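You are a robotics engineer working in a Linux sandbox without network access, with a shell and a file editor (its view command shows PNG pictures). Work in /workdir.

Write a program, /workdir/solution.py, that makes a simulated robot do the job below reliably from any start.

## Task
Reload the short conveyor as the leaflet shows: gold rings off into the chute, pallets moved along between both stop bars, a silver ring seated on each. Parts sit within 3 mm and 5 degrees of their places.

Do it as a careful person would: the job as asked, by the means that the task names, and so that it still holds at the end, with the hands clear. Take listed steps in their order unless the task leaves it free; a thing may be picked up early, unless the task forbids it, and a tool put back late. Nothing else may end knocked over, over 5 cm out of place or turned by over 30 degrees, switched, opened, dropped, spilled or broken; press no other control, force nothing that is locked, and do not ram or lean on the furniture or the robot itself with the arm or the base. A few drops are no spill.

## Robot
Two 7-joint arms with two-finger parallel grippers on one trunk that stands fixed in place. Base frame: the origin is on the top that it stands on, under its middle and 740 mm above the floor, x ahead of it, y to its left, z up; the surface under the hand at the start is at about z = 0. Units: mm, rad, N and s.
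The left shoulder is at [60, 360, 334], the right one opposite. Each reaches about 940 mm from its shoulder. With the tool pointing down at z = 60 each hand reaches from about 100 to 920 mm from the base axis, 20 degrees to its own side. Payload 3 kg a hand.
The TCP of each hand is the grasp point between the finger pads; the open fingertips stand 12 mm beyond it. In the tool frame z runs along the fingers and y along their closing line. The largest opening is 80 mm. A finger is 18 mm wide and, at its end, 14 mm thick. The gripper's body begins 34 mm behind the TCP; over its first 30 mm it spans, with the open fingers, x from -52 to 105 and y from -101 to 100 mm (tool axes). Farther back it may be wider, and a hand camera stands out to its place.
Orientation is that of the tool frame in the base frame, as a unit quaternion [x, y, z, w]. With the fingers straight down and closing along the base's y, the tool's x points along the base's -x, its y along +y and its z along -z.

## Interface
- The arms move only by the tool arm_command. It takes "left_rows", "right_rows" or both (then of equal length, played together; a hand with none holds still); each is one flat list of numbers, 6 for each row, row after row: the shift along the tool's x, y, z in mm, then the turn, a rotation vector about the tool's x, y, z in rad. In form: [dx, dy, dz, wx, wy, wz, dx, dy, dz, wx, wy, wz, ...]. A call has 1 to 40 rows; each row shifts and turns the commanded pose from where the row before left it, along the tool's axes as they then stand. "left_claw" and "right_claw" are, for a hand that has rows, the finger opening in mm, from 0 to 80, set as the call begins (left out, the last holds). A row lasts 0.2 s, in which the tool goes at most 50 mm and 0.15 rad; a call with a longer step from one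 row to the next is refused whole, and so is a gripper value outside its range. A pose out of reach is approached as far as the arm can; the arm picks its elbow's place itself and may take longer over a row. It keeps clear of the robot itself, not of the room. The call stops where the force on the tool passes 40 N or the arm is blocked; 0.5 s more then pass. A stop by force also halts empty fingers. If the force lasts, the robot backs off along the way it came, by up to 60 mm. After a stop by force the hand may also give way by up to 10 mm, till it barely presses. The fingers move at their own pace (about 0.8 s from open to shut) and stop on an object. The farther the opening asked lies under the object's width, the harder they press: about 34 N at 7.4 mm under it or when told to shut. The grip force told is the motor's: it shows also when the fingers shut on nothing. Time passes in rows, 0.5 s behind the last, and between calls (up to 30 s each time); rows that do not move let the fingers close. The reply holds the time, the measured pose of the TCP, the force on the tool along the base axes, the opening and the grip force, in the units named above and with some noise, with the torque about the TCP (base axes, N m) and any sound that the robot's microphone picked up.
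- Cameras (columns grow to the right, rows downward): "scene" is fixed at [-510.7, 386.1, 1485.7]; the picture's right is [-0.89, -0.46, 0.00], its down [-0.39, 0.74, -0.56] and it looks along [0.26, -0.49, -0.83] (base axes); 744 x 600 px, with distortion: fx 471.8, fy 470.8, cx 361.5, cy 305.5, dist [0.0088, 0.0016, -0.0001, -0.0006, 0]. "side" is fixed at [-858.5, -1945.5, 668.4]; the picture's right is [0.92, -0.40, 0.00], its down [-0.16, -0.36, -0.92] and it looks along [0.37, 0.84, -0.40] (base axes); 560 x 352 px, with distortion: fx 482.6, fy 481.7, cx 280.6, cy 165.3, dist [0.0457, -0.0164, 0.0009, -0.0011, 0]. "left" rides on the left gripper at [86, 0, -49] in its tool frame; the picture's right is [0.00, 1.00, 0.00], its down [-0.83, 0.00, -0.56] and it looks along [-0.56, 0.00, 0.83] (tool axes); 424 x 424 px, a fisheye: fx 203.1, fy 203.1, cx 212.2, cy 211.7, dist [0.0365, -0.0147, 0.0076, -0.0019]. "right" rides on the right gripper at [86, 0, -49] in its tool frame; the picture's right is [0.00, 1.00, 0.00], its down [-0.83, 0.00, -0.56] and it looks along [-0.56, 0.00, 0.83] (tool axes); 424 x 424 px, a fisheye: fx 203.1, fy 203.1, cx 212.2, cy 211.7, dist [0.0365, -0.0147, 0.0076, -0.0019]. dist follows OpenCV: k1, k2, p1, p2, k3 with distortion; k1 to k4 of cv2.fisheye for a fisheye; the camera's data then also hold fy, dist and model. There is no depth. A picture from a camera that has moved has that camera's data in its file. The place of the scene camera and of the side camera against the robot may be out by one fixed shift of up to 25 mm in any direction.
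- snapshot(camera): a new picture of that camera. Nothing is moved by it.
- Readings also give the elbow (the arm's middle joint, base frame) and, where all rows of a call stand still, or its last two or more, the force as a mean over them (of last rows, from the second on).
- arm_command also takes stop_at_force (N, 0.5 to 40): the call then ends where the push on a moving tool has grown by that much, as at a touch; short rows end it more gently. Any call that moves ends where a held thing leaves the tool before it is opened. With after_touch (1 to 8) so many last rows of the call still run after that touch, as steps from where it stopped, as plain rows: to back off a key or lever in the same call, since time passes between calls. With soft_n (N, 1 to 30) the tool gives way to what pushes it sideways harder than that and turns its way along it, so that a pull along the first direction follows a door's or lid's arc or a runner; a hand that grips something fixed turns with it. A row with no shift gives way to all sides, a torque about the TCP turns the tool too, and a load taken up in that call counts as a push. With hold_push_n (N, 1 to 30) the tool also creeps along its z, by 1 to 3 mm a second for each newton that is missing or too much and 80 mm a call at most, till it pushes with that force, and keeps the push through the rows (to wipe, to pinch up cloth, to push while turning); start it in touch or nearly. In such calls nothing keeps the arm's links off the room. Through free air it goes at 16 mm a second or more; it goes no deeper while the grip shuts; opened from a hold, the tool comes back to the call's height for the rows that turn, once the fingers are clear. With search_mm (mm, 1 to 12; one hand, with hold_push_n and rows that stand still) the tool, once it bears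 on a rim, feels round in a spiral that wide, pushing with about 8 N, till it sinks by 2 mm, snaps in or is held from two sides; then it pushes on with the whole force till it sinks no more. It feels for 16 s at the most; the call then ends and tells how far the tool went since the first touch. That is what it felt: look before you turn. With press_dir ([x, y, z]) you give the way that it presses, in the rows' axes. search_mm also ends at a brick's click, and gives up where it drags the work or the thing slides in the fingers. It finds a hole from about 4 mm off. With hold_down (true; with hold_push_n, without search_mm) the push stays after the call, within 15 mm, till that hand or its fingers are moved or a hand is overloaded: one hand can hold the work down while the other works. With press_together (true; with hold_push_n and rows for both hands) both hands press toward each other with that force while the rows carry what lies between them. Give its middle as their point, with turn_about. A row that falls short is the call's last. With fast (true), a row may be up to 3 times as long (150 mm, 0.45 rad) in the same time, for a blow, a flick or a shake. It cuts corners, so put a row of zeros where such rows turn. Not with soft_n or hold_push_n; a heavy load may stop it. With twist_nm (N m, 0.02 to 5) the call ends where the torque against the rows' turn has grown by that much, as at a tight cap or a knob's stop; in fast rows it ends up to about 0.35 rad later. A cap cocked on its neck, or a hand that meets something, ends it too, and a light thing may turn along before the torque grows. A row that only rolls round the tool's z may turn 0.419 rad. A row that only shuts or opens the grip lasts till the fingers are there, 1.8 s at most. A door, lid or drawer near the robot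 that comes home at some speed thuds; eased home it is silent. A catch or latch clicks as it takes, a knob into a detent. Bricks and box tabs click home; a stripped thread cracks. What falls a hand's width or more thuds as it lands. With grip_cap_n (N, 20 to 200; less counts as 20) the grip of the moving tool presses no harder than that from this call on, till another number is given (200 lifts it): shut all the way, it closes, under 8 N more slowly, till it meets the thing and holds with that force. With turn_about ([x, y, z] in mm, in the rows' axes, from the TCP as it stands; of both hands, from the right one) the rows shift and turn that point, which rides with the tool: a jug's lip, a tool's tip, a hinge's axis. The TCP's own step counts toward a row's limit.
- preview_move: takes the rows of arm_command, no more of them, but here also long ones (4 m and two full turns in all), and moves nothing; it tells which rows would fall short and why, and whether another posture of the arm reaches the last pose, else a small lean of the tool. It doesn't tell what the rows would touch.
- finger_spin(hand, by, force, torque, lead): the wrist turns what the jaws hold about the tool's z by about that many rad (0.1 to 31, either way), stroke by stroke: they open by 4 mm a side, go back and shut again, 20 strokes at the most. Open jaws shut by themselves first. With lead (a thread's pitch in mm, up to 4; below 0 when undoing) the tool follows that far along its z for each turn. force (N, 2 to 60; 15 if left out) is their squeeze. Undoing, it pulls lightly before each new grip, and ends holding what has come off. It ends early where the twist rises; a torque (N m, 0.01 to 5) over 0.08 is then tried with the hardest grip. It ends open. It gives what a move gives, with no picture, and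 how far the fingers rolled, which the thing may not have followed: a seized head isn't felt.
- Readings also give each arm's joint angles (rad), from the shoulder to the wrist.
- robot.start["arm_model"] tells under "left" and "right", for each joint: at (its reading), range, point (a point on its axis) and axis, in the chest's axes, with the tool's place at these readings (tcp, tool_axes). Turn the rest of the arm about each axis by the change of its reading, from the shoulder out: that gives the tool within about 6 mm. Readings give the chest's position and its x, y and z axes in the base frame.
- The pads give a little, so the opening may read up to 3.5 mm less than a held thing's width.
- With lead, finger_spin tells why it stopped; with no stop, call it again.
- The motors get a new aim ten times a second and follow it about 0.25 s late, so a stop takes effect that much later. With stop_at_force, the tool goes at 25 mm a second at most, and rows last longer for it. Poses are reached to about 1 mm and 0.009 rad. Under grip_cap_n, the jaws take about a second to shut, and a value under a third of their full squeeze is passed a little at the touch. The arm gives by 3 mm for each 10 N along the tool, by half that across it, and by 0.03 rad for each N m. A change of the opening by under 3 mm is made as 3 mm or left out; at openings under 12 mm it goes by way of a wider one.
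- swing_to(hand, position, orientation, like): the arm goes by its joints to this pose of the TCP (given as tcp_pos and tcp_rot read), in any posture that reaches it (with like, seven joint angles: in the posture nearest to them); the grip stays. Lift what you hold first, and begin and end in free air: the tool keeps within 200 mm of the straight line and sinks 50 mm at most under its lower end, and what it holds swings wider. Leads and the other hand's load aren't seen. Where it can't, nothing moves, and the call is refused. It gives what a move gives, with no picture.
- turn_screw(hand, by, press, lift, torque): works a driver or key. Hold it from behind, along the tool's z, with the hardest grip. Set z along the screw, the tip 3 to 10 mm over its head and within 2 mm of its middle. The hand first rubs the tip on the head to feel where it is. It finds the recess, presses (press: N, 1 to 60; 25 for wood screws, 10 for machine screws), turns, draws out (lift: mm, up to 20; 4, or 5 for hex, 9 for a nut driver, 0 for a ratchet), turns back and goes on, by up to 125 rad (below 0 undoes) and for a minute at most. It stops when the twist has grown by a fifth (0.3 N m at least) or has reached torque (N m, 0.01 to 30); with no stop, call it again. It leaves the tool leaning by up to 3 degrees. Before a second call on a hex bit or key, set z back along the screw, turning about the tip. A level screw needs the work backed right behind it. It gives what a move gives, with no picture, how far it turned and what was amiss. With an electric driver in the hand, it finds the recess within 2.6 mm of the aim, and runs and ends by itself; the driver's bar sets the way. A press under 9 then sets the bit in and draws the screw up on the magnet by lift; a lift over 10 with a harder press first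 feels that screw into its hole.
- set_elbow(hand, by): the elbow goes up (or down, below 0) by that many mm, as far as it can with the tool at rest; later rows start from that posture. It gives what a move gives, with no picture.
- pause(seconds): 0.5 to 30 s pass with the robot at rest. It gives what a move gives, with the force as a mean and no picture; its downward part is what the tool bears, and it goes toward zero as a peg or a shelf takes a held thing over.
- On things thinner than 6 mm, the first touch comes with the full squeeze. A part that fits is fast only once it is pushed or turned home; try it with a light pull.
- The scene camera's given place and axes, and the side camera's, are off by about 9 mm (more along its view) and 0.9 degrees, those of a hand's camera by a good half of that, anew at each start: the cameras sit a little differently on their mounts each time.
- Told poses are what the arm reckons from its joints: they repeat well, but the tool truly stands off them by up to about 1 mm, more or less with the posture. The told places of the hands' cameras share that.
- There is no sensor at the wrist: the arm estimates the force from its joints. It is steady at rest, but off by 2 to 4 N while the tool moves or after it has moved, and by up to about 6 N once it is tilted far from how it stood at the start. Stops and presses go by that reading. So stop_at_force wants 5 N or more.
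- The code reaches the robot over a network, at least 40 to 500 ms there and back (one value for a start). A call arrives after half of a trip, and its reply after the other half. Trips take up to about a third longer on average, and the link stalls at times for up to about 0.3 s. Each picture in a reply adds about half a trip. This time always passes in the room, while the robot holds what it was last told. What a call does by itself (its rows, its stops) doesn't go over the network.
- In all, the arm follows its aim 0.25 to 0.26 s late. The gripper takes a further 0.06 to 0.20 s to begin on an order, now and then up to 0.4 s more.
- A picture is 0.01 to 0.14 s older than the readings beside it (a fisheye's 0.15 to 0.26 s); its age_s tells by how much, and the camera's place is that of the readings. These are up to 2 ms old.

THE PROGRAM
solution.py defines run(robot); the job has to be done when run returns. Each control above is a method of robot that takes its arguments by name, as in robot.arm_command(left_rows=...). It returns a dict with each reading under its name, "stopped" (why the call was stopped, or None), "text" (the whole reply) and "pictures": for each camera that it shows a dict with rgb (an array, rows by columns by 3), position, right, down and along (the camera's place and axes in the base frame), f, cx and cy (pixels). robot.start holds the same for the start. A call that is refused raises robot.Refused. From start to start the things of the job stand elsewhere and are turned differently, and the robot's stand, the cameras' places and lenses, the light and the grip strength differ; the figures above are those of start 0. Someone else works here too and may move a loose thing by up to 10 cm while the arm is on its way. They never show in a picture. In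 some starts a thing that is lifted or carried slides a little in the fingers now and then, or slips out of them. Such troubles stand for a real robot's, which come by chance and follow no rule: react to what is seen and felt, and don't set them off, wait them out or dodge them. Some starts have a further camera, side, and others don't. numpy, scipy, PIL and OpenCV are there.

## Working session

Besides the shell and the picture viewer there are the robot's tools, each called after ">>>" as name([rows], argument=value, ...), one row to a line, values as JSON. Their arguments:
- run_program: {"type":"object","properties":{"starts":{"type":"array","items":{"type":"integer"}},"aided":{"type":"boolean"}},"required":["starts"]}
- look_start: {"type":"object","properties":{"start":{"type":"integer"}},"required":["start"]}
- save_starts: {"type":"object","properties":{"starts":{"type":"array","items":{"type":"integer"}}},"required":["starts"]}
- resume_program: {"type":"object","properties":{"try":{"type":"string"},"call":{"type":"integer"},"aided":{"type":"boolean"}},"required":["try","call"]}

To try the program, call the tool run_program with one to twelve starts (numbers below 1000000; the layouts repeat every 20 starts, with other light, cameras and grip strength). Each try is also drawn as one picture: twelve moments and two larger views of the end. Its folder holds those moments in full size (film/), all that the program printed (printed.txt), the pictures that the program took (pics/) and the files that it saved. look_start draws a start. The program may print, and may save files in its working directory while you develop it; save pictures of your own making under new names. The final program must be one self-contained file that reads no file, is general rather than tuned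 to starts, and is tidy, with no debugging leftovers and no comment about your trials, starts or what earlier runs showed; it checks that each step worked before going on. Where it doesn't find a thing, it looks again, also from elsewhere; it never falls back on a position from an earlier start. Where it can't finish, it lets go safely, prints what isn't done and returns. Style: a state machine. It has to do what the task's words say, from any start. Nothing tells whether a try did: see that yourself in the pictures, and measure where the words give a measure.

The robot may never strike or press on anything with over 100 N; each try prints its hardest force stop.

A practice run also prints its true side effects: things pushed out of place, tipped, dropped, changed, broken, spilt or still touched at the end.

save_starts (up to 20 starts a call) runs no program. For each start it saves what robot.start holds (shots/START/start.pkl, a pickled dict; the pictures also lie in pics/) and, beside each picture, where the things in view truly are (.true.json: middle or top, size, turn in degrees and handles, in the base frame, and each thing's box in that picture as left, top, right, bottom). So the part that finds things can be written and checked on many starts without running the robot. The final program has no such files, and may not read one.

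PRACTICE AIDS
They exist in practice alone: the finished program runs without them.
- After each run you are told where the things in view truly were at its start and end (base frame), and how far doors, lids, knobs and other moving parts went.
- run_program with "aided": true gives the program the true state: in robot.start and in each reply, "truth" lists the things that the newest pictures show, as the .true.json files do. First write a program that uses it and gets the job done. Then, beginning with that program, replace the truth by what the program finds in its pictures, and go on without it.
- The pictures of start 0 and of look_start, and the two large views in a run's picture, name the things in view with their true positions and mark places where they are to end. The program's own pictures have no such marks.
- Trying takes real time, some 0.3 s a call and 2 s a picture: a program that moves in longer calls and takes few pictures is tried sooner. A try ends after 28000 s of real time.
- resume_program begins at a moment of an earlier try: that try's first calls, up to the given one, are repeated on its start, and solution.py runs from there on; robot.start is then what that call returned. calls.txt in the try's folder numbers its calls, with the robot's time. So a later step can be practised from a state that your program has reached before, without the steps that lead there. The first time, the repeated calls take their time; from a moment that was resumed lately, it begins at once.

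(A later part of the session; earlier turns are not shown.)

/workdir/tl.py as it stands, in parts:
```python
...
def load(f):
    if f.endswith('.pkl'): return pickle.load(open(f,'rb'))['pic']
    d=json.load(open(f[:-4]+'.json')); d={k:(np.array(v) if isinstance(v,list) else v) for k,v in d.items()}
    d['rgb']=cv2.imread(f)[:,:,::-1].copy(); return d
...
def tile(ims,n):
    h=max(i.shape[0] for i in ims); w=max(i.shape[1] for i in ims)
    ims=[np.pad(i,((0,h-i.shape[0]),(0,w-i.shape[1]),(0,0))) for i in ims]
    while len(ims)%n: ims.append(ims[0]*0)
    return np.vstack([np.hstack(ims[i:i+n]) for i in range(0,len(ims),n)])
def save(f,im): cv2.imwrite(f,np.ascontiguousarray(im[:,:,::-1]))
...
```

View /workdir/v/a.png

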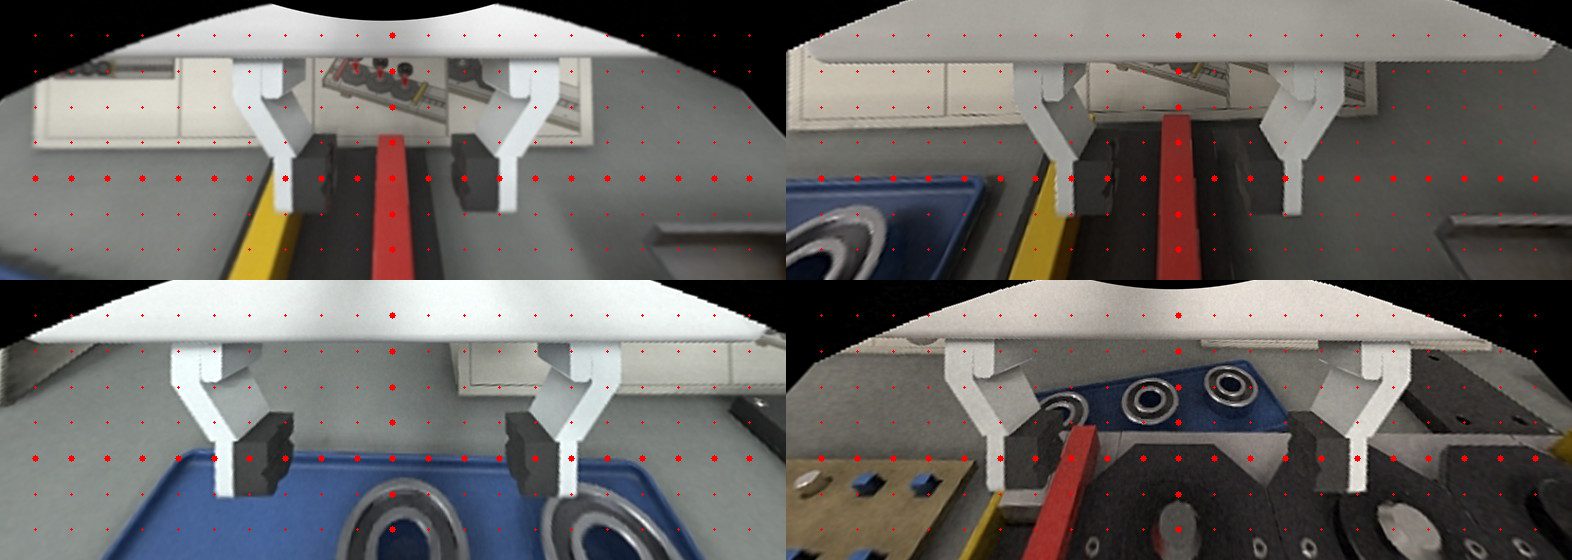

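```bash
mkdir -p /workdir/src && cd /workdir && cat > src/a_head.py <<'EOF'
"""Reload the short conveyor.

Order of work, as on the leaflet: gold rings into the chute, red stop bar into the
far holes, pallets along to the red bar, yellow stop bar behind them, a silver ring
onto each pallet.  Everything is measured with the two hand cameras, which are first
calibrated on the conveyor's pin holes.  Units are mm, N and rad unless a name or a
comment says degrees.
"""
from dataclasses import dataclass, field

import cv2
import numpy as np
from scipy.ndimage import gaussian_filter1d, maximum_filter
from scipy.optimize import least_squares
from scipy.signal import find_peaks
from scipy.spatial.transform import Rotation

# ---------------------------------------------------------------------------
# Dimensions.  The conveyor's frame has its origin on the table under the middle of
# the conveyor, x across it (toward the chute) and y along it (toward the chute's
# closed end).  A part's frame has its origin in the middle of its top face.
# ---------------------------------------------------------------------------
DECK_Z = 60.0
PIN_X = 46.0
HOLE_Z = 59.0
HOLE_Y = {"yellow": -13.0, "red": -345.0}

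PLATE_Z, BOSS_Z, PEG_Z = 75.0, 87.0, 99.0
PALLET_WIDTH, PEG_WIDTH = 104.0, 22.0
PALLET_Y = (-284.7, -180.4, -76.1)

CHUTE_X, CHUTE_FLOOR_Z, CHUTE_WALL_Z = 125.0, 50.0, 60.0
CHUTE_Y = (338.0, 277.3, 216.6)

RING_WIDTH, RING_HEIGHT = 58.0, 22.0
RING_BANDS = (13.9, 26.35)      # mean radii of the bright hub and rim faces
BAR_LENGTH, BAR_WIDTH, BAR_HEIGHT, PIN_LENGTH = 116.0, 16.0, 24.0, 12.0

UP = np.array([0.0, 0.0, 1.0])


# ---------------------------------------------------------------------------
# Geometry
# ---------------------------------------------------------------------------
def unit(v):
    return v / np.maximum(np.linalg.norm(v, axis=-1, keepdims=True), 1e-9)


def turn(rotvec):
    return Rotation.from_rotvec(rotvec).as_matrix()


def yawed(degrees):
    return turn(np.radians(degrees) * UP)


def wrap(angle, period):
    return (angle + period / 2) % period - period / 2


@dataclass
class Pose:
    pos: np.ndarray
    rot: np.ndarray = field(default_factory=lambda: np.eye(3))

    def __post_init__(self):
        self.pos = np.array(self.pos, float)

    def __matmul__(self, other):
        return Pose(self.apply(other.pos), self.rot @ other.rot)

    def apply(self, points):
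        return np.asarray(points, float) @ self.rot.T + self.pos

    def local(self, points):
        return (np.asarray(points, float) - self.pos) @ self.rot

    def inverse(self):
        return Pose(-self.pos @ self.rot, self.rot.T)

    def raised(self, dz):
        return Pose(self.pos + dz * UP, self.rot)

    def at_height(self, z):
        return self.raised(z - self.pos[2])

    @property
    def yaw(self):
        """Heading of the x axis, in degrees."""
        return np.degrees(np.arctan2(self.rot[1, 0], self.rot[0, 0]))

    @property
    def tilt(self):
        """Angle of the z axis from the vertical, in degrees."""
        return np.degrees(np.arccos(np.clip(self.rot[2, 2], -1, 1)))


EOF
cat > src/b_vision.py <<'EOF'
# ---------------------------------------------------------------------------
# Pictures
# ---------------------------------------------------------------------------
class View:
    """One picture of a hand camera, with the hand's pose and opening at that time."""

    def __init__(self, picture, tool, opening, mount):
        self.picture, self.tool, self.opening = picture, tool, opening
        u, _, vt = np.linalg.svd(np.column_stack([picture[k] for k in ("right", "down", "along")]))
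        self.told = Pose(picture["position"], u @ vt)
        self.remount(mount)
        r, g, b = np.moveaxis(np.asarray(picture["rgb"], np.float32), 2, 0)
        grey = (r + g + b) / 3
        self.channels = {"light": np.log(grey + 8), "grey": grey,
                         "red": r - 1.3 * g, "yellow": np.minimum(r, g) - 1.2 * b}

    def remount(self, mount):
        """Apply the camera's mounting error: a shift and a turn in its own axes."""
        self.camera = self.told @ Pose(mount[:3], turn(mount[3:]))

    def project(self, points):
        x, y, z = np.moveaxis(self.camera.local(points), -1, 0)
        pic, radius = self.picture, np.maximum(np.hypot(x, y), 1e-9)
        angle = np.arctan2(radius, z)
        scale = angle * np.polyval([*pic["dist"][::-1], 1.0], angle ** 2) / radius
        return np.stack([pic["cx"] + pic["f"] * x * scale, pic["cy"] + pic["fy"] * y * scale], -1)

    def sample(self, channel, points):
        """Values of a channel at a two-dimensional array of places in space."""
        return cv2.remap(self.channels[channel], self.project(points).astype(np.float32), None,
                         cv2.INTER_LINEAR, borderMode=cv2.BORDER_REPLICATE)

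    def sees(self, points):
        """Which places lie in the picture and are not hidden by the hand."""
        pixels, size = self.project(points), np.array(self.channels["grey"].shape[::-1])
        seen = np.all((pixels > 2) & (pixels < size - 3), axis=-1)
        seen &= np.linalg.norm(pixels - size / 2, axis=-1) < 0.53 * size[0]
        eye = self.tool.local(self.camera.pos)
        ray = self.tool.local(points) - eye
        for face in (9.0, -9.0):
            share = (face - eye[0]) / np.minimum(ray[..., 0], -1e-6)
            beside = np.abs(eye[1] + share * ray[..., 1]) - self.opening / 2
            z = eye[2] + share * ray[..., 2]
            finger = (beside > 0) & (z < 12) & (beside < np.where(z < -6, 28, 16))
            seen &= ~((share < 1) & (finger | (z < -31)))
        return seen


def grid(centre, half, step):
    """A level square of places round `centre`, indexed [x, y]."""
    line = np.arange(-half, half + step / 2, step)
    return centre + np.stack([*np.meshgrid(line, line, indexing="ij"), np.zeros((len(line),) * 2)], -1)


def radii(half, step):
    return np.linalg.norm(grid(np.zeros(3), half, step), axis=-1)


def peaks(score, least, apart):
    """Indices of a map's local maxima, best first."""
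    found = np.argwhere((score >= least) & (score == maximum_filter(score, apart)))
    return sorted(map(tuple, found), key=lambda index: -score[index])


# ---------------------------------------------------------------------------
# Fitting outlines
# ---------------------------------------------------------------------------
@dataclass
class Outline:
    """Points on a part's visible lines, in the part's frame."""
    points: np.ndarray
    outward: np.ndarray     # level directions across the lines
    channel: str
    band: float = 0.0       # half width of a bright band; 0 for an edge
    sign: float = 1.0       # 1: the edge is brighter inside, -1: darker inside
    depth: float = 0.0      # height of the side face under an edge

    def placed(self, pose, view):
        """The points in space; where a side face shows, its foot is the outline."""
        points, outward = pose.apply(self.points), self.outward @ pose.rot.T
        facing = np.sum((view.camera.pos - points) * outward, axis=1) > 0
        return points - self.depth * facing[:, None] * pose.rot[:, 2], outward


def circles(all_radii, count):
    angle = np.linspace(0, 2 * np.pi, count, endpoint=False)
    outward = np.column_stack([np.cos(angle), np.sin(angle), 0 * angle])
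    return np.vstack([r * outward for r in all_radii]), np.vstack([outward] * len(all_radii))


def sides(*specs):
    """Straight lines, each as (heading of its normal in degrees, distance, half length, points)."""
    points, outward = [], []
    for heading, distance, half, count in specs:
        normal, along, _ = yawed(heading).T
        points += [distance * normal + t * along for t in np.linspace(-half, half, count)]
        outward += [normal] * count
    return np.array(points), np.array(outward)


def bar_outline(colour, width=BAR_WIDTH, height=BAR_HEIGHT):
    ends = [(heading, BAR_LENGTH / 2, width / 2 - 3, 8) for heading in (0, 180)]
    flanks = [(heading, width / 2, BAR_LENGTH / 2 - 4, 28) for heading in (90, 270)]
    return Outline(*sides(*ends, *flanks), colour, depth=height)


RING = Outline(*circles(RING_BANDS, 48), "light", band=2.5)
PALLET = Outline(*sides(*[(heading, PALLET_WIDTH / 2, 17, 12) for heading in (0, 45, 135, 180, 225, 315)]),
                 "grey", sign=-1.0, depth=PLATE_Z - DECK_Z - 1)


def trace(view, outline, pose, reach):
    """Look across the outline for the real lines: the places found, and how strong they are."""
    step = 0.25
    points, outward = outline.placed(pose, view)
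    blur = 0.8 * outline.band or np.linalg.norm(pose.pos - view.camera.pos) / 200
    margin = int(3 * blur / step)
    offsets = step * np.arange(-int(reach / step) - margin, int(reach / step) + margin + 1)
    profile = view.sample(outline.channel, points[:, None] + offsets[:, None] * outward[:, None])
    order = 2 if outline.band else 1
    response = -outline.sign * gaussian_filter1d(profile, blur / step, axis=1, order=order)
    response = response[:, margin:-margin] * (blur / step) ** order
    index, best = np.arange(len(points)), response[:, 1:-1].argmax(axis=1) + 1
    before, peak, after = (response[index, best + k] for k in (-1, 0, 1))
    shift = (before - after) / np.minimum(2 * (before + after - 2 * peak), -1e-9)
    found = points + (offsets[margin + best] + step * np.clip(shift, -1, 1))[:, None] * outward
    return points, outward, found, np.where(peak >= np.maximum(before, after), peak, 0.0)


def fit(views, outline, guess, slack, reaches=(4.0, 3.0, 2.0, 1.5, 1.5)):
    """Fit an outline to pictures, starting from `guess`.

    `slack` tells how far the guess may be off, along and about the base axes (mm and
    degrees).  Returns the pose and the share of the visible outline that agrees with it.
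    """
    pose, agreement = guess, 0.0
    stiffness = 1 / np.r_[slack[:3], np.radians(slack[3:])] ** 2
    for reach in reaches:
        rows, errors, strengths = [], [], []
        for view in views:
            points, outward, found, strength = trace(view, outline, pose, reach)
            normal = unit(np.cross(found - view.camera.pos, np.cross(outward, pose.rot[:, 2])))
            seen = view.sees(points)
            rows.append(np.hstack([normal, np.cross(points - pose.pos, normal)])[seen])
            errors.append(np.sum(normal * (found - points), axis=1)[seen])
            strengths.append(strength[seen])
        rows, errors, strengths = np.vstack(rows), np.concatenate(errors), np.concatenate(strengths)
        if len(errors) < len(outline.points) / 3:
            return guess, 0.0
        clear = strengths > max(0.25 * np.percentile(strengths, 70), 1e-3)
        offset = np.r_[pose.pos - guess.pos, Rotation.from_matrix(pose.rot @ guess.rot.T).as_rotvec()]
        move = np.zeros(6)
        for width in (reach, reach / 2, reach / 4):
            weights = clear / (1 + ((errors - rows @ move) / width) ** 2) ** 2
            move = np.linalg.solve(rows.T * weights @ rows + np.diag(stiffness),
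                                   rows.T * weights @ errors - stiffness * offset)
        pose = Pose(pose.pos + move[:3], turn(move[3:]) @ pose.rot)
        agreement = np.mean(clear & (np.abs(errors - rows @ move) < 0.7))
    return pose, agreement


EOF
cat > t0.py <<'EOF'
import pickle,glob,sys
exec(''.join(open(f).read() for f in sorted(glob.glob('/workdir/src/[ab]*.py'))))
from tl import save,tile,up
np.set_printoptions(linewidth=220,precision=2,suppress=True)
S=(0,2,3,4,5,6,7,9,16,19)
M=pickle.load(open('/workdir/M7.pkl','rb'))
def snaps(s,pat,mount=True):
    for f in sorted(glob.glob(f'/workdir/runs/007_start{s}/snap_*{pat}.pkl')):
        d=pickle.load(open(f,'rb')); h='left' if '_left' in f else 'right'; r=d['read']
        v=View(d['pic'],Pose(r[h+'_tcp_pos'],Rotation.from_quat(r[h+'_tcp_rot']).as_matrix()),r[h+'_grip_width'],M[s,h] if mount else np.zeros(6))
        v.truth=d['truth']; v.f=f; yield v
def nearest(v,name,p=None):
    p=v.tool.pos if p is None else p
    return min([t for t in v.truth if name in t['name']],key=lambda t:np.linalg.norm(np.array(t['centre'])-p))
def XY(s):
    t=pickle.load(open(f'/workdir/runs/007_start{s}/snap_001_left_ov.pkl','rb'))['truth']
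    r=[x for x in t if 'red' in x['name']][0]['centre']; return r[0]-160,r[1]-58
def stats(tag,E):
    E=np.array(E); print(f'{tag:22s} n={len(E)} mean',E.mean(0),'sd',E.std(0),'min',E.min(0),'max',E.max(0))
EOF
cat > t1.py <<'EOF'
from t0 import *
import time
rng=np.random.default_rng(0)
def test(tag,pat,name,ks,outline,dz,slack):
    E=[]
    for s in S:
        L=list(snaps(s,pat))
        for k in ks:
            v=L[k]; t=nearest(v,name); c=np.array(t['centre'])+[0,0,dz]
            if t['tilt']>10 or np.linalg.norm(c-v.tool.pos)>130: continue
            p,a=fit([v],outline,Pose(c+rng.uniform(-2,2,3)),slack)
            E.append([*(p.pos-c),*np.degrees(Rotation.from_matrix(p.rot).as_rotvec()),a])
    stats(tag,E)
F=(5,5,10,10,10,.01); B=(5,5,10,.5,5,5)
t=time.time()
test('gold pallet','_g','gold',(0,1,2),RING,11,F)
test('gold held','left_held','gold',(0,2,4),RING,11,F)
test('gold held chute','left_held','gold',(1,3,5),RING,11,F)
test('gold chute','_ch','gold',(0,1,2),RING,11,F)
test('silver tray','_s','silver',(0,1,2),RING,11,F)
test('silver held','right_held','silver',(4,5,6,7,8,9),RING,11,F)
test('silver done','_done','silver',(0,1,2),RING,11,F)
test('red holder','_bar','red',(0,),bar_outline('red'),18,B)
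test('red held','right_held','red',(0,1),bar_outline('red'),18,B)
test('red seated','_bar','red',(1,),bar_outline('red'),18,B)
test('yellow holder','_bar','yellow',(2,),bar_outline('yellow'),18,B)
test('yellow held','right_held','yellow',(2,3),bar_outline('yellow'),18,B)
test('yellow seated','_bar','yellow',(3,),bar_outline('yellow'),18,B)
test('pallet left','left_peg','pallet',(0,1),PALLET,4,(5,5,10,.01,.01,5))
test('pallet right','right_peg','pallet',(0,1,2),PALLET,4,(5,5,10,.01,.01,5))
test('pallet done','_done','pallet',(0,1,2),PALLET,4,(5,5,10,.01,.01,5))
print(time.time()-t)
EOF
python t1.py
```

```text
gold pallet            n=30 mean [-1.05 -0.38 -0.13 -0.72 -1.47 -0.    0.92] sd [0.62 0.78 1.08 0.81 1.04 0.   0.03] min [-2.7  -1.92 -2.4  -1.96 -4.08 -0.    0.84] max [0.13 1.16 1.85 1.28 0.4  0.   0.99]
gold held              n=30 mean [-0.44 -0.37 -1.62  0.43 -2.4  -0.    0.88] sd [0.7  0.91 1.18 0.72 0.92 0.   0.04] min [-1.74 -2.25 -4.2  -1.57 -4.27 -0.01  0.79] max [ 0.99  1.67  0.78  1.81 -0.1   0.01  0.96]
gold held chute        n=30 mean [-0.28  0.39 -1.02 -3.97  2.2  -0.    0.73] sd [0.81 0.91 1.02 1.49 0.96 0.01 0.07] min [-1.79 -1.21 -2.8  -7.03  0.44 -0.01  0.61] max [ 1.05  2.12  1.33 -0.6   3.93  0.02  0.93]
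gold chute             n=30 mean [-0.05  0.56  0.25  0.63  0.46  0.    0.97] sd [0.58 0.84 1.   0.85 0.87 0.   0.02] min [-1.1  -0.73 -1.77 -1.6  -1.25 -0.    0.94] max [1.19 2.37 2.19 2.22 2.15 0.   1.  ]
silver tray            n=30 mean [ 0.19  0.11 -2.11 -0.56  2.1   0.    0.94] sd [0.75 0.63 0.79 1.04 1.55 0.   0.04] min [-1.18 -1.35 -3.61 -2.99 -1.37 -0.    0.86] max [ 1.55  1.25 -0.72  1.38  5.14  0.02  0.99]
silver held            n=60 mean [-0.22 -0.   -3.23  0.65 -2.29  0.    0.85] sd [0.81 0.65 0.78 0.97 1.2  0.   0.05] min [-1.94 -1.77 -5.03 -1.78 -6.54 -0.    0.73] max [ 1.57  1.3  -0.24  2.3   2.23  0.02  0.97]
silver done            n=30 mean [-1.07  0.09 -1.1  -1.31 -0.11  0.    0.94] sd [0.82 0.63 0.59 0.62 1.2  0.   0.03] min [-2.74 -1.46 -2.44 -2.63 -3.15 -0.    0.89] max [ 0.38  1.14 -0.1   0.    1.81  0.    1.  ]
red holder             n=10 mean [-0.01  0.15 -0.37 -0.    0.52 -0.06  1.  ] sd [0.66 0.48 1.01 0.   1.02 0.08 0.  ] min [-1.54 -0.64 -1.75 -0.01 -0.98 -0.16  1.  ] max [0.78 0.79 1.37 0.   2.31 0.08 1.  ]
red held               n=19 mean [ 0.22  0.13 -2.83  0.    0.78  0.02  0.99] sd [0.88 0.53 0.54 0.   0.59 0.19 0.01] min [-1.35 -0.82 -3.72 -0.    0.1  -0.27  0.98] max [ 2.07  1.03 -1.41  0.    2.26  0.66  1.  ]
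red seated             n=9 mean [-0.19 -0.06 -1.93  0.   -0.43 -0.04  1.  ] sd [0.97 0.42 0.42 0.   0.31 0.13 0.  ] min [-1.5  -0.53 -2.51 -0.   -0.98 -0.19  1.  ] max [ 1.68  0.62 -1.31  0.   -0.01  0.17  1.  ]
yellow holder          n=10 mean [ 0.05  0.11 -1.13  0.    0.   -0.05  1.  ] sd [0.85 0.41 0.64 0.   0.72 0.08 0.  ] min [-1.43 -0.58 -2.05 -0.   -1.09 -0.18  1.  ] max [ 1.15  0.68 -0.29  0.    1.08  0.11  1.  ]
yellow held            n=20 mean [ 0.27  0.22 -3.12  0.    0.84  0.07  0.91] sd [0.64 0.54 0.62 0.   0.7  0.11 0.06] min [-0.78 -0.72 -4.47 -0.   -0.64 -0.11  0.83] max [ 1.71  1.19 -1.54  0.    2.39  0.28  1.  ]
yellow seated          n=8 mean [ 0.17  0.23 -2.07  0.   -0.47  0.01  1.  ] sd [0.74 0.6  0.53 0.   0.7  0.12 0.  ] min [-1.16 -0.73 -2.93 -0.   -1.53 -0.19  1.  ] max [ 1.4   0.98 -1.26  0.    0.68  0.19  1.  ]
pallet left            n=20 mean [-1.61  0.55  4.79  0.   -0.    0.12  0.61] sd [1.7  2.65 3.85 0.   0.   0.33 0.06] min [-3.67 -5.48 -0.96 -0.   -0.   -0.28  0.48] max [0.66 5.3  9.96 0.   0.   0.89 0.67]
pallet right           n=30 mean [-0.76 -0.62  2.49  0.   -0.   -0.07  0.58] sd [1.41 2.48 4.11 0.   0.   0.19 0.07] min [-3.7  -4.89 -3.18 -0.   -0.   -0.41  0.47] max [1.72 4.64 8.69 0.   0.   0.34 0.67]
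pallet done            n=30 mean [-0.85 -0.09  2.69  0.    0.   -0.05  0.57] sd [1.4  2.54 4.07 0.   0.   0.16 0.07] min [-3.89 -4.91 -2.91 -0.   -0.   -0.42  0.46] max [1.37 4.55 8.36 0.   0.   0.3  0.65]
5.292145490646362
```

```bash
cd /workdir && cat > t2.py <<'EOF'
from t0 import *
ims=[]
def plan(v,c,half,res):
    P=grid(np.array(c,float),half,res)[::-1,::-1]
    return cv2.remap(v.picture['rgb'],v.project(P).astype(np.float32),None,cv2.INTER_CUBIC)
if __name__=='__main__':
  for s in (2,5,19):
    v=list(snaps(s,'right_peg'))[1]; c=np.array(nearest(v,'pallet')['centre'])+[0,0,4]
    im=plan(v,c,70,.25); im=(255*(im/255.)**.7).astype(np.uint8).copy()
    for p in PALLET.points: cv2.circle(im,(int((70-p[1])*4),int((70-p[0])*4)),1,(255,0,0),-1)
    ims.append(im)
  save('v/a.png',tile(ims,3))
  acc=[]
  for s in S:
    for v in snaps(s,'right_peg'):
        c=np.array(nearest(v,'pallet')['centre'])+[0,0,4]
        p,o,f,st=trace(v,PALLET,Pose(c),8); acc.append(np.sum((f-p)*o,1))
  print(np.median(acc,0).reshape(6,-1))
EOF
python t2.py
```

```text
[[-0.95 -0.91 -0.91 -0.87 -0.86 -0.92 -0.89 -0.95 -0.89 -0.93 -0.96 -0.94]
 [ 1.96  2.14  2.24  2.1   2.17  2.15  2.25  2.23  2.03  1.92  2.31  2.45]
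 [ 3.09  3.05  2.75  2.65  2.85  2.73  2.8   2.83  2.89  2.92  2.91  2.8 ]
 [-0.28 -0.33 -0.32 -0.28 -0.27 -0.31 -0.27 -0.25 -0.24 -0.23 -0.23 -0.2 ]
 [ 2.75  2.78  2.76  2.78  2.76  2.76  2.66  2.75  2.69  2.73  2.85  3.79]
 [ 2.29  2.13  2.25  2.15  2.2   2.33  2.32  2.38  2.38  2.33  2.33  2.32]]
```

View /workdir/v/a.png

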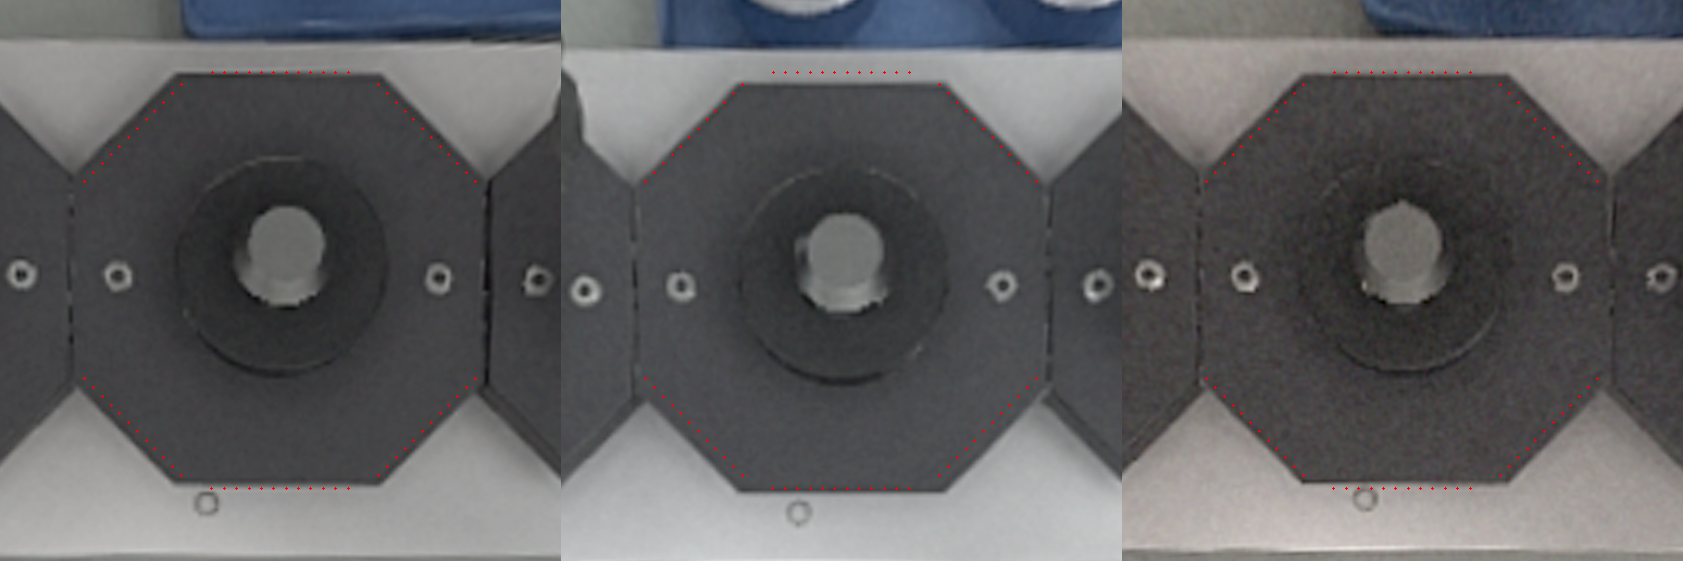

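```bash
cd /workdir && python - <<'EOF'
s=open('src/b_vision.py').read()
s=s.replace('''        r, g, b = np.moveaxis(np.asarray(picture["rgb"], np.float32), 2, 0)
        grey = (r + g + b) / 3
        self.channels = {"light": np.log(grey + 8), "grey": grey,
                         "red": r - 1.3 * g, "yellow": np.minimum(r, g) - 1.2 * b}
''','''        rgb = np.asarray(picture["rgb"], np.float32)
        r, g, b = np.moveaxis((rgb / 255) ** 2.2, 2, 0)
        self.channels = {"light": np.log(rgb.mean(axis=2) + 8), "grey": (r + g + b) / 3,
                         "red": r - 1.05 * g, "yellow": (r + g) / 2 - b}
''')
s=s.replace('''PALLET = Outline(*sides(*[(heading, PALLET_WIDTH / 2, 17, 12) for heading in (0, 45, 135, 180, 225, 315)]),
''','''PALLET = Outline(*sides(*[(heading, PALLET_WIDTH / 2, 21, 12) for heading in (0, 180)],
                        *[(heading, 55.15, 14, 12) for heading in (45, 135, 225, 315)]),
''')
s=s.replace("70), 1e-3)","70), 1e-4)")
open('src/b_vision.py','w').write(s)
EOF
python t1.py | tail -10
```

```text
red holder             n=10 mean [ 0.03  0.06 -4.53  0.   -3.39 -0.01  0.99] sd [0.66 0.47 1.12 0.   1.03 0.09 0.03] min [-1.12 -0.74 -7.25 -0.   -4.51 -0.13  0.89] max [ 0.9   0.58 -3.22  0.01 -0.57  0.11  1.  ]
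red held               n=19 mean [ 0.11 -0.04 -4.05  0.   -0.08 -0.03  0.72] sd [0.87 0.54 0.81 0.   0.54 0.29 0.1 ] min [-1.39 -1.02 -5.45 -0.   -1.35 -0.56  0.54] max [ 1.93  0.91 -2.44  0.    1.07  0.85  1.  ]
red seated             n=9 mean [-0.35 -0.27 -4.25  0.   -2.34  0.01  1.  ] sd [0.94 0.43 0.67 0.   0.37 0.2  0.  ] min [-1.61 -0.91 -5.23 -0.   -3.2  -0.27  1.  ] max [ 1.49  0.42 -3.22  0.01 -1.99  0.33  1.  ]
yellow holder          n=10 mean [ 0.15  0.03 -3.82 -0.   -2.97 -0.05  1.  ] sd [0.82 0.39 0.63 0.   0.36 0.1  0.  ] min [-1.15 -0.65 -4.98 -0.01 -3.38 -0.19  1.  ] max [ 1.33  0.54 -2.81  0.01 -2.23  0.12  1.  ]
yellow held            n=20 mean [ 0.2   0.1  -3.42  0.   -0.19 -0.1   0.56] sd [0.62 0.52 0.61 0.   0.41 0.14 0.07] min [-0.83 -0.96 -4.56 -0.   -1.17 -0.43  0.46] max [ 1.42  1.01 -2.35  0.    0.34  0.13  0.69]
yellow seated          n=8 mean [-0.19  0.22 -4.   -0.   -2.12 -0.03  0.98] sd [0.67 0.61 0.99 0.   0.82 0.13 0.04] min [-1.41 -0.79 -5.95 -0.   -2.91 -0.2   0.89] max [ 0.87  1.   -2.74  0.   -0.27  0.2   1.  ]
pallet left            n=20 mean [-0.08 -0.03  0.28  0.   -0.    0.08  0.98] sd [0.4  0.81 0.74 0.   0.   0.28 0.02] min [-0.96 -1.67 -1.2  -0.   -0.   -0.28  0.91] max [0.64 1.5  1.65 0.   0.   0.73 1.  ]
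pallet right           n=30 mean [-0.01  0.07 -1.27  0.   -0.   -0.04  0.93] sd [0.69 0.79 0.46 0.   0.   0.15 0.07] min [-1.36 -1.96 -2.29 -0.   -0.   -0.28  0.76] max [ 1.26  1.72 -0.04  0.    0.    0.31  1.  ]
pallet done            n=30 mean [-0.22  0.06 -1.31  0.   -0.   -0.08  0.94] sd [0.78 0.46 0.48 0.   0.   0.17 0.06] min [-1.78 -0.76 -2.86 -0.   -0.   -0.38  0.76] max [ 1.24  0.97 -0.22  0.    0.    0.28  1.  ]
7.7372825145721436
```

```bash
cd /workdir && python - <<'EOF'
s=open('src/b_vision.py').read()
a=s.index('        rgb = np.asarray(picture'); b=s.index('    def remount')
s=s[:a]+'''        r, g, b = np.moveaxis(np.asarray(picture["rgb"], np.float32), 2, 0)
        grey = (r + g + b) / 3
        self.channels = {"light": np.log(grey + 8), "grey": grey, "red": r - g, "yellow": (r + g) / 2 - b}

'''+s[b:]
s=s.replace("70), 1e-4)","70), 1e-3)")
open('src/b_vision.py','w').write(s)
EOF
python t1.py | tail -10; sed -i 's/"grey", sign=-1.0/"light", sign=-1.0/' src/b_vision.py; python t1.py | tail -4
```

```text
red holder             n=10 mean [ 0.07  0.17 -0.42 -0.    0.6  -0.06  1.  ] sd [0.68 0.48 0.98 0.   0.98 0.07 0.  ] min [-1.38 -0.61 -2.01 -0.01 -0.53 -0.13  1.  ] max [0.86 0.8  1.09 0.   2.22 0.07 1.  ]
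red held               n=19 mean [ 0.18  0.12 -2.46  0.    0.23  0.03  0.9 ] sd [0.88 0.52 0.53 0.   0.49 0.21 0.06] min [-1.33 -0.78 -3.46 -0.   -0.42 -0.34  0.77] max [ 2.07  1.02 -1.36  0.    1.56  0.7   1.  ]
red seated             n=9 mean [-0.18 -0.1  -2.14  0.   -0.61 -0.04  1.  ] sd [0.97 0.42 0.48 0.   0.38 0.14 0.  ] min [-1.49 -0.58 -2.84 -0.   -1.34 -0.23  1.  ] max [ 1.71  0.52 -1.38  0.   -0.11  0.17  1.  ]
yellow holder          n=10 mean [ 0.09  0.12 -0.79 -0.    0.28 -0.05  1.  ] sd [0.81 0.4  0.68 0.   0.76 0.07 0.  ] min [-1.32 -0.57 -1.69 -0.   -0.67 -0.18  1.  ] max [1.16 0.69 0.14 0.   1.47 0.08 1.  ]
yellow held            n=20 mean [ 0.28  0.22 -2.7   0.    0.58  0.05  0.87] sd [0.64 0.54 0.76 0.   0.81 0.12 0.1 ] min [-0.73 -0.71 -4.69 -0.   -0.91 -0.15  0.69] max [ 1.71  1.15 -1.36  0.    2.83  0.29  1.  ]
yellow seated          n=8 mean [ 0.18  0.23 -1.89  0.   -0.43  0.    1.  ] sd [0.72 0.6  0.52 0.   0.7  0.11 0.  ] min [-1.13 -0.75 -2.45 -0.   -1.41 -0.19  1.  ] max [ 1.37  0.97 -0.91  0.    0.87  0.17  1.  ]
pallet left            n=20 mean [ 0.15 -0.01 -0.51  0.   -0.    0.08  0.99] sd [0.38 0.82 0.92 0.   0.   0.25 0.02] min [-0.61 -1.68 -2.21 -0.   -0.   -0.19  0.94] max [0.94 1.51 1.17 0.   0.   0.67 1.  ]
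pallet right           n=30 mean [ 0.23  0.1  -2.05  0.    0.   -0.04  0.96] sd [0.72 0.81 0.58 0.   0.   0.15 0.06] min [-1.18 -2.   -3.31 -0.   -0.   -0.36  0.82] max [ 1.6   1.82 -0.87  0.    0.    0.27  1.  ]
pallet done            n=30 mean [ 0.05  0.05 -2.26  0.    0.   -0.07  0.97] sd [0.79 0.47 0.64 0.   0.   0.18 0.04] min [-1.58 -0.77 -4.1  -0.   -0.   -0.38  0.82] max [ 1.48  0.99 -0.91  0.    0.    0.25  1.  ]
3.2543959617614746
pallet left            n=20 mean [ 0.33  0.02 -1.1   0.    0.    0.1   0.99] sd [0.37 0.82 1.08 0.   0.   0.24 0.02] min [-0.34 -1.67 -3.16 -0.   -0.   -0.21  0.96] max [1.17 1.54 0.82 0.   0.   0.68 1.  ]
pallet right           n=30 mean [ 0.42  0.13 -2.65  0.    0.   -0.04  0.97] sd [0.75 0.83 0.73 0.   0.   0.17 0.05] min [-1.04 -2.02 -4.09 -0.   -0.   -0.42  0.83] max [ 1.86  1.92 -1.5   0.    0.    0.25  1.  ]
pallet done            n=30 mean [ 0.26  0.05 -3.02 -0.    0.   -0.05  0.98] sd [0.8  0.48 0.81 0.   0.   0.19 0.04] min [-1.43 -0.72 -5.02 -0.   -0.   -0.38  0.85] max [ 1.83  0.97 -1.5   0.    0.    0.43  1.  ]
3.3630454540252686
```

```bash
cd /workdir && sed -i 's/"light", sign=-1.0/"grey", sign=-1.0/' src/b_vision.py && cat > src/b_vision2.py <<'EOF'
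# ---------------------------------------------------------------------------
# Finding the conveyor and calibrating a camera on it
# ---------------------------------------------------------------------------
HOLES = np.array([[x, y, HOLE_Z] for y in HOLE_Y.values() for x in (PIN_X, -PIN_X)])


def dark_spots(view, centre, half, step=1.0):
    """Round dark spots of a pin hole's size on an evenly bright ground, best first."""
    places = grid(centre, half, step)
    light = cv2.GaussianBlur(view.sample("light", places), None, 1.2 / step)
    collar = (np.abs(radii(9, step) - 8.5) < step / 2 + 0.1).astype(np.uint8)
    low, high = cv2.erode(light, collar), cv2.dilate(light, collar)
    score = (low - light - (high - low) / 2) * view.sees(places)
    return [places[index] for index in peaks(score, 0.3, int(10 / step))]


def hole_pixel(view, guess):
    """Where in the picture the hole near `guess` lies, or None."""
    spots = dark_spots(view, guess, 16, 0.5)
    if not spots:
        return None
    centre, radius = spots[0], radii(9, 0.25)
    for _ in range(2):
        places = grid(centre, 9, 0.25)
        if not view.sees(places).all():
            return None
        grey = view.sample("grey", places)
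        ground, depth = np.median(grey[(radius > 7) & (radius < 9)]), grey[radius < 2].mean()
        weight = np.clip(2 * (ground - grey) / max(ground - depth, 1.0) - 0.5, 1e-6, 1) * (radius < 7)
        centre = np.average(places, axis=(0, 1), weights=weight[..., None] * np.ones(3))
    return view.project(centre)


def find_conveyor(views):
    """The conveyor's frame from its four pin holes, or None."""
    spots = np.array([spot for view in views
                      for spot in dark_spots(view, view.camera.at_height(HOLE_Z).pos, 360)[:40]])
    best, least = None, 9.0
    for one in spots:
        for other in spots:
            gap = one - other
            if abs(np.linalg.norm(gap) - (HOLES[0, 1] - HOLES[2, 1])) > 30 or gap[1] < 2 * abs(gap[0]):
                continue
            rot = yawed(np.degrees(np.arctan2(-gap[0], gap[1])))
            across = rot @ (HOLES[1] - HOLES[0])
            miss = max(np.linalg.norm(spots - hole - across, axis=1).min() for hole in (one, other))
            if miss < least:
                best, least = Pose((one + other - rot @ (HOLES[0] + HOLES[2])) / 2, rot), miss
    return best


def calibrate(views, belt, slack):
    """Fit the camera's mounting error and the conveyor's frame to the holes in `views`.

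    `slack` tells how far `belt` may be off (x, y, z in mm, heading in degrees).
    Returns (mount, belt), or None where the pictures do not settle them.
    """
    def frame(x):
        return Pose(belt.pos + x[6:9], yawed(x[9]) @ belt.rot)

    def misses(x):
        for view in views:
            view.remount(x[:6])
        holes = frame(x).apply(HOLES)
        return np.concatenate([view.project(holes[k]) - pixel for view, k, pixel in sightings])

    x, spread = np.zeros(10), np.r_[[5.0] * 3, [0.007] * 3, slack]
    for _ in range(3):
        sightings = [(view, k, hole_pixel(view, hole)) for view in views
                     for k, hole in enumerate(frame(x).apply(HOLES))]
        sightings = [s for s in sightings if s[2] is not None]
        if len(sightings) < 10:
            return None
        x = least_squares(lambda x: np.r_[misses(x) / 0.3, x / spread], x, x_scale=spread, loss="soft_l1").x
        typical = np.median(np.abs(misses(x)))
    return (x[:6], frame(x)) if typical < 0.4 else None


# ---------------------------------------------------------------------------
# Finding the parts
# ---------------------------------------------------------------------------
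@dataclass
class Part:
    kind: str               # "gold", "silver", "red", "yellow" or "pallet"
    pose: Pose
    outline: Outline


def ring_likeness(view, places, step):
    """Correlation of the picture with a level ring's face, at each place."""
    radius = radii(27, step)
    inside = ((radius > 12.4) & (radius < 27.6)).astype(np.float32)
    inside /= inside.sum()
    face = np.clip(np.abs(radius - 20.25) - 3.75, -1, 1)
    face -= np.sum(face * inside)
    kernel = (face * inside / np.sqrt(np.sum(face ** 2 * inside))).astype(np.float32)
    light = view.sample("light", places)
    light -= light.mean()
    variance = cv2.filter2D(light ** 2, -1, inside) - cv2.filter2D(light, -1, inside) ** 2
    return cv2.filter2D(light, -1, kernel) / np.sqrt(np.maximum(variance, 0) + 0.1 ** 2) * view.sees(places)


def fit_ring(views, guess):
    """Pose of a ring, taken as level unless it is clearly tilted, and the agreement."""
    pose, agreement = fit(views, RING, guess, (5, 5, 15, 15, 15, 0.01))
    if pose.tilt < 9:
        return fit(views, RING, Pose(pose.pos), (5, 5, 15, 0.5, 0.5, 0.01), (2.0, 1.5))
    return pose, agreement


def find_rings(view, centre, half):
    """The rings that a picture shows within `half` of `centre`, at any height."""
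    step, guesses = 1.5, []
    for z in (24, 48, 72, 92, 109, 122):
        places = grid(np.r_[centre[:2], z], half + 30, step)
        score = ring_likeness(view, places, step)
        guesses += [(score[index], places[index]) for index in peaks(score, 0.4, 15)]
    rings, tried = [], []
    for _, place in sorted(guesses, key=lambda guess: -guess[0]):
        sight = unit(place - view.camera.pos)
        if any(np.linalg.norm(np.cross(other - view.camera.pos, sight)) < 20 for other in tried):
            continue
        tried.append(place)
        pose, agreement = fit_ring([view], Pose(place))
        if agreement > 0.6:
            face = pose.apply(RING.points)[None]
            golden = np.median(view.sample("yellow", face) / (view.sample("grey", face) + 5)) > 0.4
            rings.append(Part("gold" if golden else "silver", pose, RING))
    return rings


def find_bars(view, colour, centre, half):
    """The stop bars of one colour that a picture shows, upright or on their side."""
    places = grid(np.r_[centre[:2], 50.0], half + BAR_LENGTH / 2, 1.0)
    share = {name: cv2.GaussianBlur(view.sample(name, places) / (view.sample("grey", places) + 10), None, 1)
             for name in ("red", "yellow")}
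    is_red = share["red"] > np.maximum(0.5, share["yellow"])
    mask = is_red if colour == "red" else (share["yellow"] > 0.6) & ~is_red
    mask = cv2.morphologyEx((mask & view.sees(places)).astype(np.uint8), cv2.MORPH_OPEN, np.ones((5, 5), np.uint8))
    count, labels = cv2.connectedComponents(mask)
    bars = []
    for label in range(1, count):
        patch = places[labels == label]
        if len(patch) < 500:
            continue
        axis = np.linalg.eigh(np.cov(patch[:, :2].T))[1][:, 1]
        frame = Pose(patch.mean(axis=0), yawed(wrap(np.degrees(np.arctan2(axis[1], axis[0])), 180)))
        low, high = np.percentile(frame.local(patch), (0.5, 99.5), axis=0)
        length, width, _ = high - low
        if length < 2.5 * width:
            continue
        middle = view.camera.pos + (frame.apply((low + high) / 2) - view.camera.pos) * BAR_LENGTH / (length + 2)
        fits = [(*fit([view], outline, Pose(middle, frame.rot), (8, 8, 20, 0.01, 5, 5), (7, 5, 3, 2, 1.5)), outline)
                for outline in (bar_outline(colour), bar_outline(colour, BAR_HEIGHT, BAR_WIDTH))]
        pose, agreement, outline = max(fits, key=lambda result: result[1])
        if agreement > 0.6 and -5 < pose.pos[2] < 130:
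            bars.append(Part(colour, pose, outline))
    return bars


def find_pallets(view, belt):
    """The pallets that a picture shows on the conveyor, in the order of their y."""
    track = np.arange(-345.0, 346.0, 2.0)
    contrast = []
    for y in track:
        points, outward = PALLET.placed(belt @ Pose([0, y, PLATE_Z]), view)
        inner, outer = view.sample("light", np.stack([points - 5 * outward, points + 5 * outward]))
        seen = view.sees(points)
        contrast.append(np.percentile((outer - inner)[seen], 25) if seen.mean() > 0.5 else 0.0)
    pallets = []
    for index in find_peaks(np.r_[0, gaussian_filter1d(contrast, 1.5), 0], height=0.3, distance=45)[0]:
        guess = belt @ Pose([0, track[index - 1], PLATE_Z])
        pose, agreement = fit([view], PALLET, guess, (3, 5, 0.5, 0.01, 0.01, 3), (6, 4, 2, 1.5))
        if agreement > 0.55:
            pallets.append(Part("pallet", pose.at_height(guess.pos[2]), PALLET))
    return pallets


EOF
cat > t3.py <<'EOF'
from t0 import *
import time
for s in S:
    X,Y=XY(s); t=time.time()
    ov=list(snaps(s,'_ov',False))
    b=find_conveyor(ov); b1=find_conveyor(ov[1:]); t1=time.time()-t
    print(s,X,Y,b and (b.pos-[X,Y,0],round(b.yaw,2)),b1 and (b1.pos-[X,Y,0],round(b1.yaw,2)),[len(dark_spots(v,v.camera.at_height(59).pos,360)) for v in ov],round(t1,2))
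    t=time.time()
    m,br=calibrate(list(snaps(s,'right_cal',False))+ov[1:],b,(30,30,1,5))
    r=calibrate(list(snaps(s,'left_cal',False))+ov[:1],br,(1.5,1.5,1,.03))
    print('   R',m[:3],br.pos-[X,Y,0],round(br.yaw,2),' L',r and (r[0][:3],r[1].pos-[X,Y,0]),round(time.time()-t,2))
EOF
python t3.py
```

```text
0 308.0 60.0 (array([-3.65, -0.67,  0.  ]), np.float64(0.34)) (array([-3.65, -0.67,  0.  ]), np.float64(0.34)) [2, 12] 0.55
   R [ 2.63 -2.1   6.96] [-0.49 -0.77  0.18] 0.0  L (array([ 1.5 , -1.91, -0.23]), array([-0.57,  0.24,  0.19])) 0.51
2 258.0 10.0 (array([-4.7, -7.7,  0. ]), np.float64(0.0)) (array([-4.7, -7.7,  0. ]), np.float64(0.0)) [2, 13] 0.35
   R [5.96 3.82 0.08] [0.05 0.51 0.  ] -0.06  L (array([-3.78,  4.03,  6.84]), array([-0.12, -0.1 ,  0.16])) 0.52
3 308.0 -40.0 (array([-5.23,  5.97,  0.  ]), np.float64(1.01)) (array([-5.23,  5.97,  0.  ]), np.float64(1.01)) [0, 13] 0.37
   R [-1.85 -1.13  7.75] [-0.3   0.28  0.18] 0.01  L (array([ 2.29, -2.79,  7.63]), array([ 0.03, -0.05,  0.35])) 0.54
4 258.0 10.0 (array([-4.8 , -4.02,  0.  ]), np.float64(0.51)) (array([-4.8 , -4.02,  0.  ]), np.float64(0.51)) [2, 17] 0.4
   R [4.04 0.57 2.96] [ 0.16 -0.59  0.09] 0.04  L (array([-3.38, -2.55, 12.03]), array([-0.63, -0.55,  0.31])) 0.56
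5 258.0 10.0 (array([-0.68, -3.88,  0.  ]), np.float64(0.35)) (array([-0.68, -3.88,  0.  ]), np.float64(0.35)) [2, 14] 0.45
   R [ 5.6  -0.55 -3.18] [-1.52  0.16 -0.11] 0.04  L (array([-4.29, -0.97,  2.53]), array([-0.26,  1.04, -0.02])) 0.68
6 258.0 60.0 (array([-1.03,  0.45,  0.  ]), np.float64(0.67)) (array([ 3. , -5.3,  0. ]), np.float64(0.0)) [2, 19] 0.43
   R [-1.7   2.63 -5.41] [-0.47 -0.23 -0.14] -0.02  L (array([-4.02, -3.52,  3.48]), array([ 0.16,  0.82, -0.01])) 0.54
7 308.0 10.0 (array([0.45, 1.24, 0.  ]), np.float64(0.32)) (array([ 0.34, -0.18,  0.  ]), np.float64(0.34)) [2, 13] 0.32
   R [ 3.25 -1.77  3.08] [-0.84 -0.65  0.11] -0.03  L (array([-1.34, -4.37, -4.49]), array([-0.99,  1.31, -0.01])) 0.53
9 308.0 -40.0 (array([4.37, 1.46, 0.  ]), np.float64(0.17)) (array([4.37, 1.46, 0.  ]), np.float64(0.17)) [0, 11] 0.44
   R [ 0.8  -6.71  5.82] [-0.91  0.45  0.15] -0.11  L (array([-5.22,  0.77,  7.46]), array([0.76, 0.89, 0.29])) 0.54
16 308.0 -40.0 (array([ 4.65, -1.98,  0.  ]), np.float64(-0.53)) (array([ 4.65, -1.98,  0.  ]), np.float64(-0.53)) [0, 11] 0.36
   R [ 0.46 -0.16 -5.04] [ 1.13  0.36 -0.13] -0.16  L (array([-6.87, -3.45,  5.72]), array([ 0.05, -0.38,  0.03])) 0.49
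19 258.0 10.0 (array([-2.43,  0.67,  0.  ]), np.float64(-0.34)) (array([-2.43,  0.67,  0.  ]), np.float64(-0.34)) [3, 16] 0.44
   R [-1.69  2.78  5.81] [ 0.84 -0.59  0.15] -0.07  L (array([-2.98, -1.34,  0.04]), array([-0.26, -0.86,  0.15])) 0.53
```

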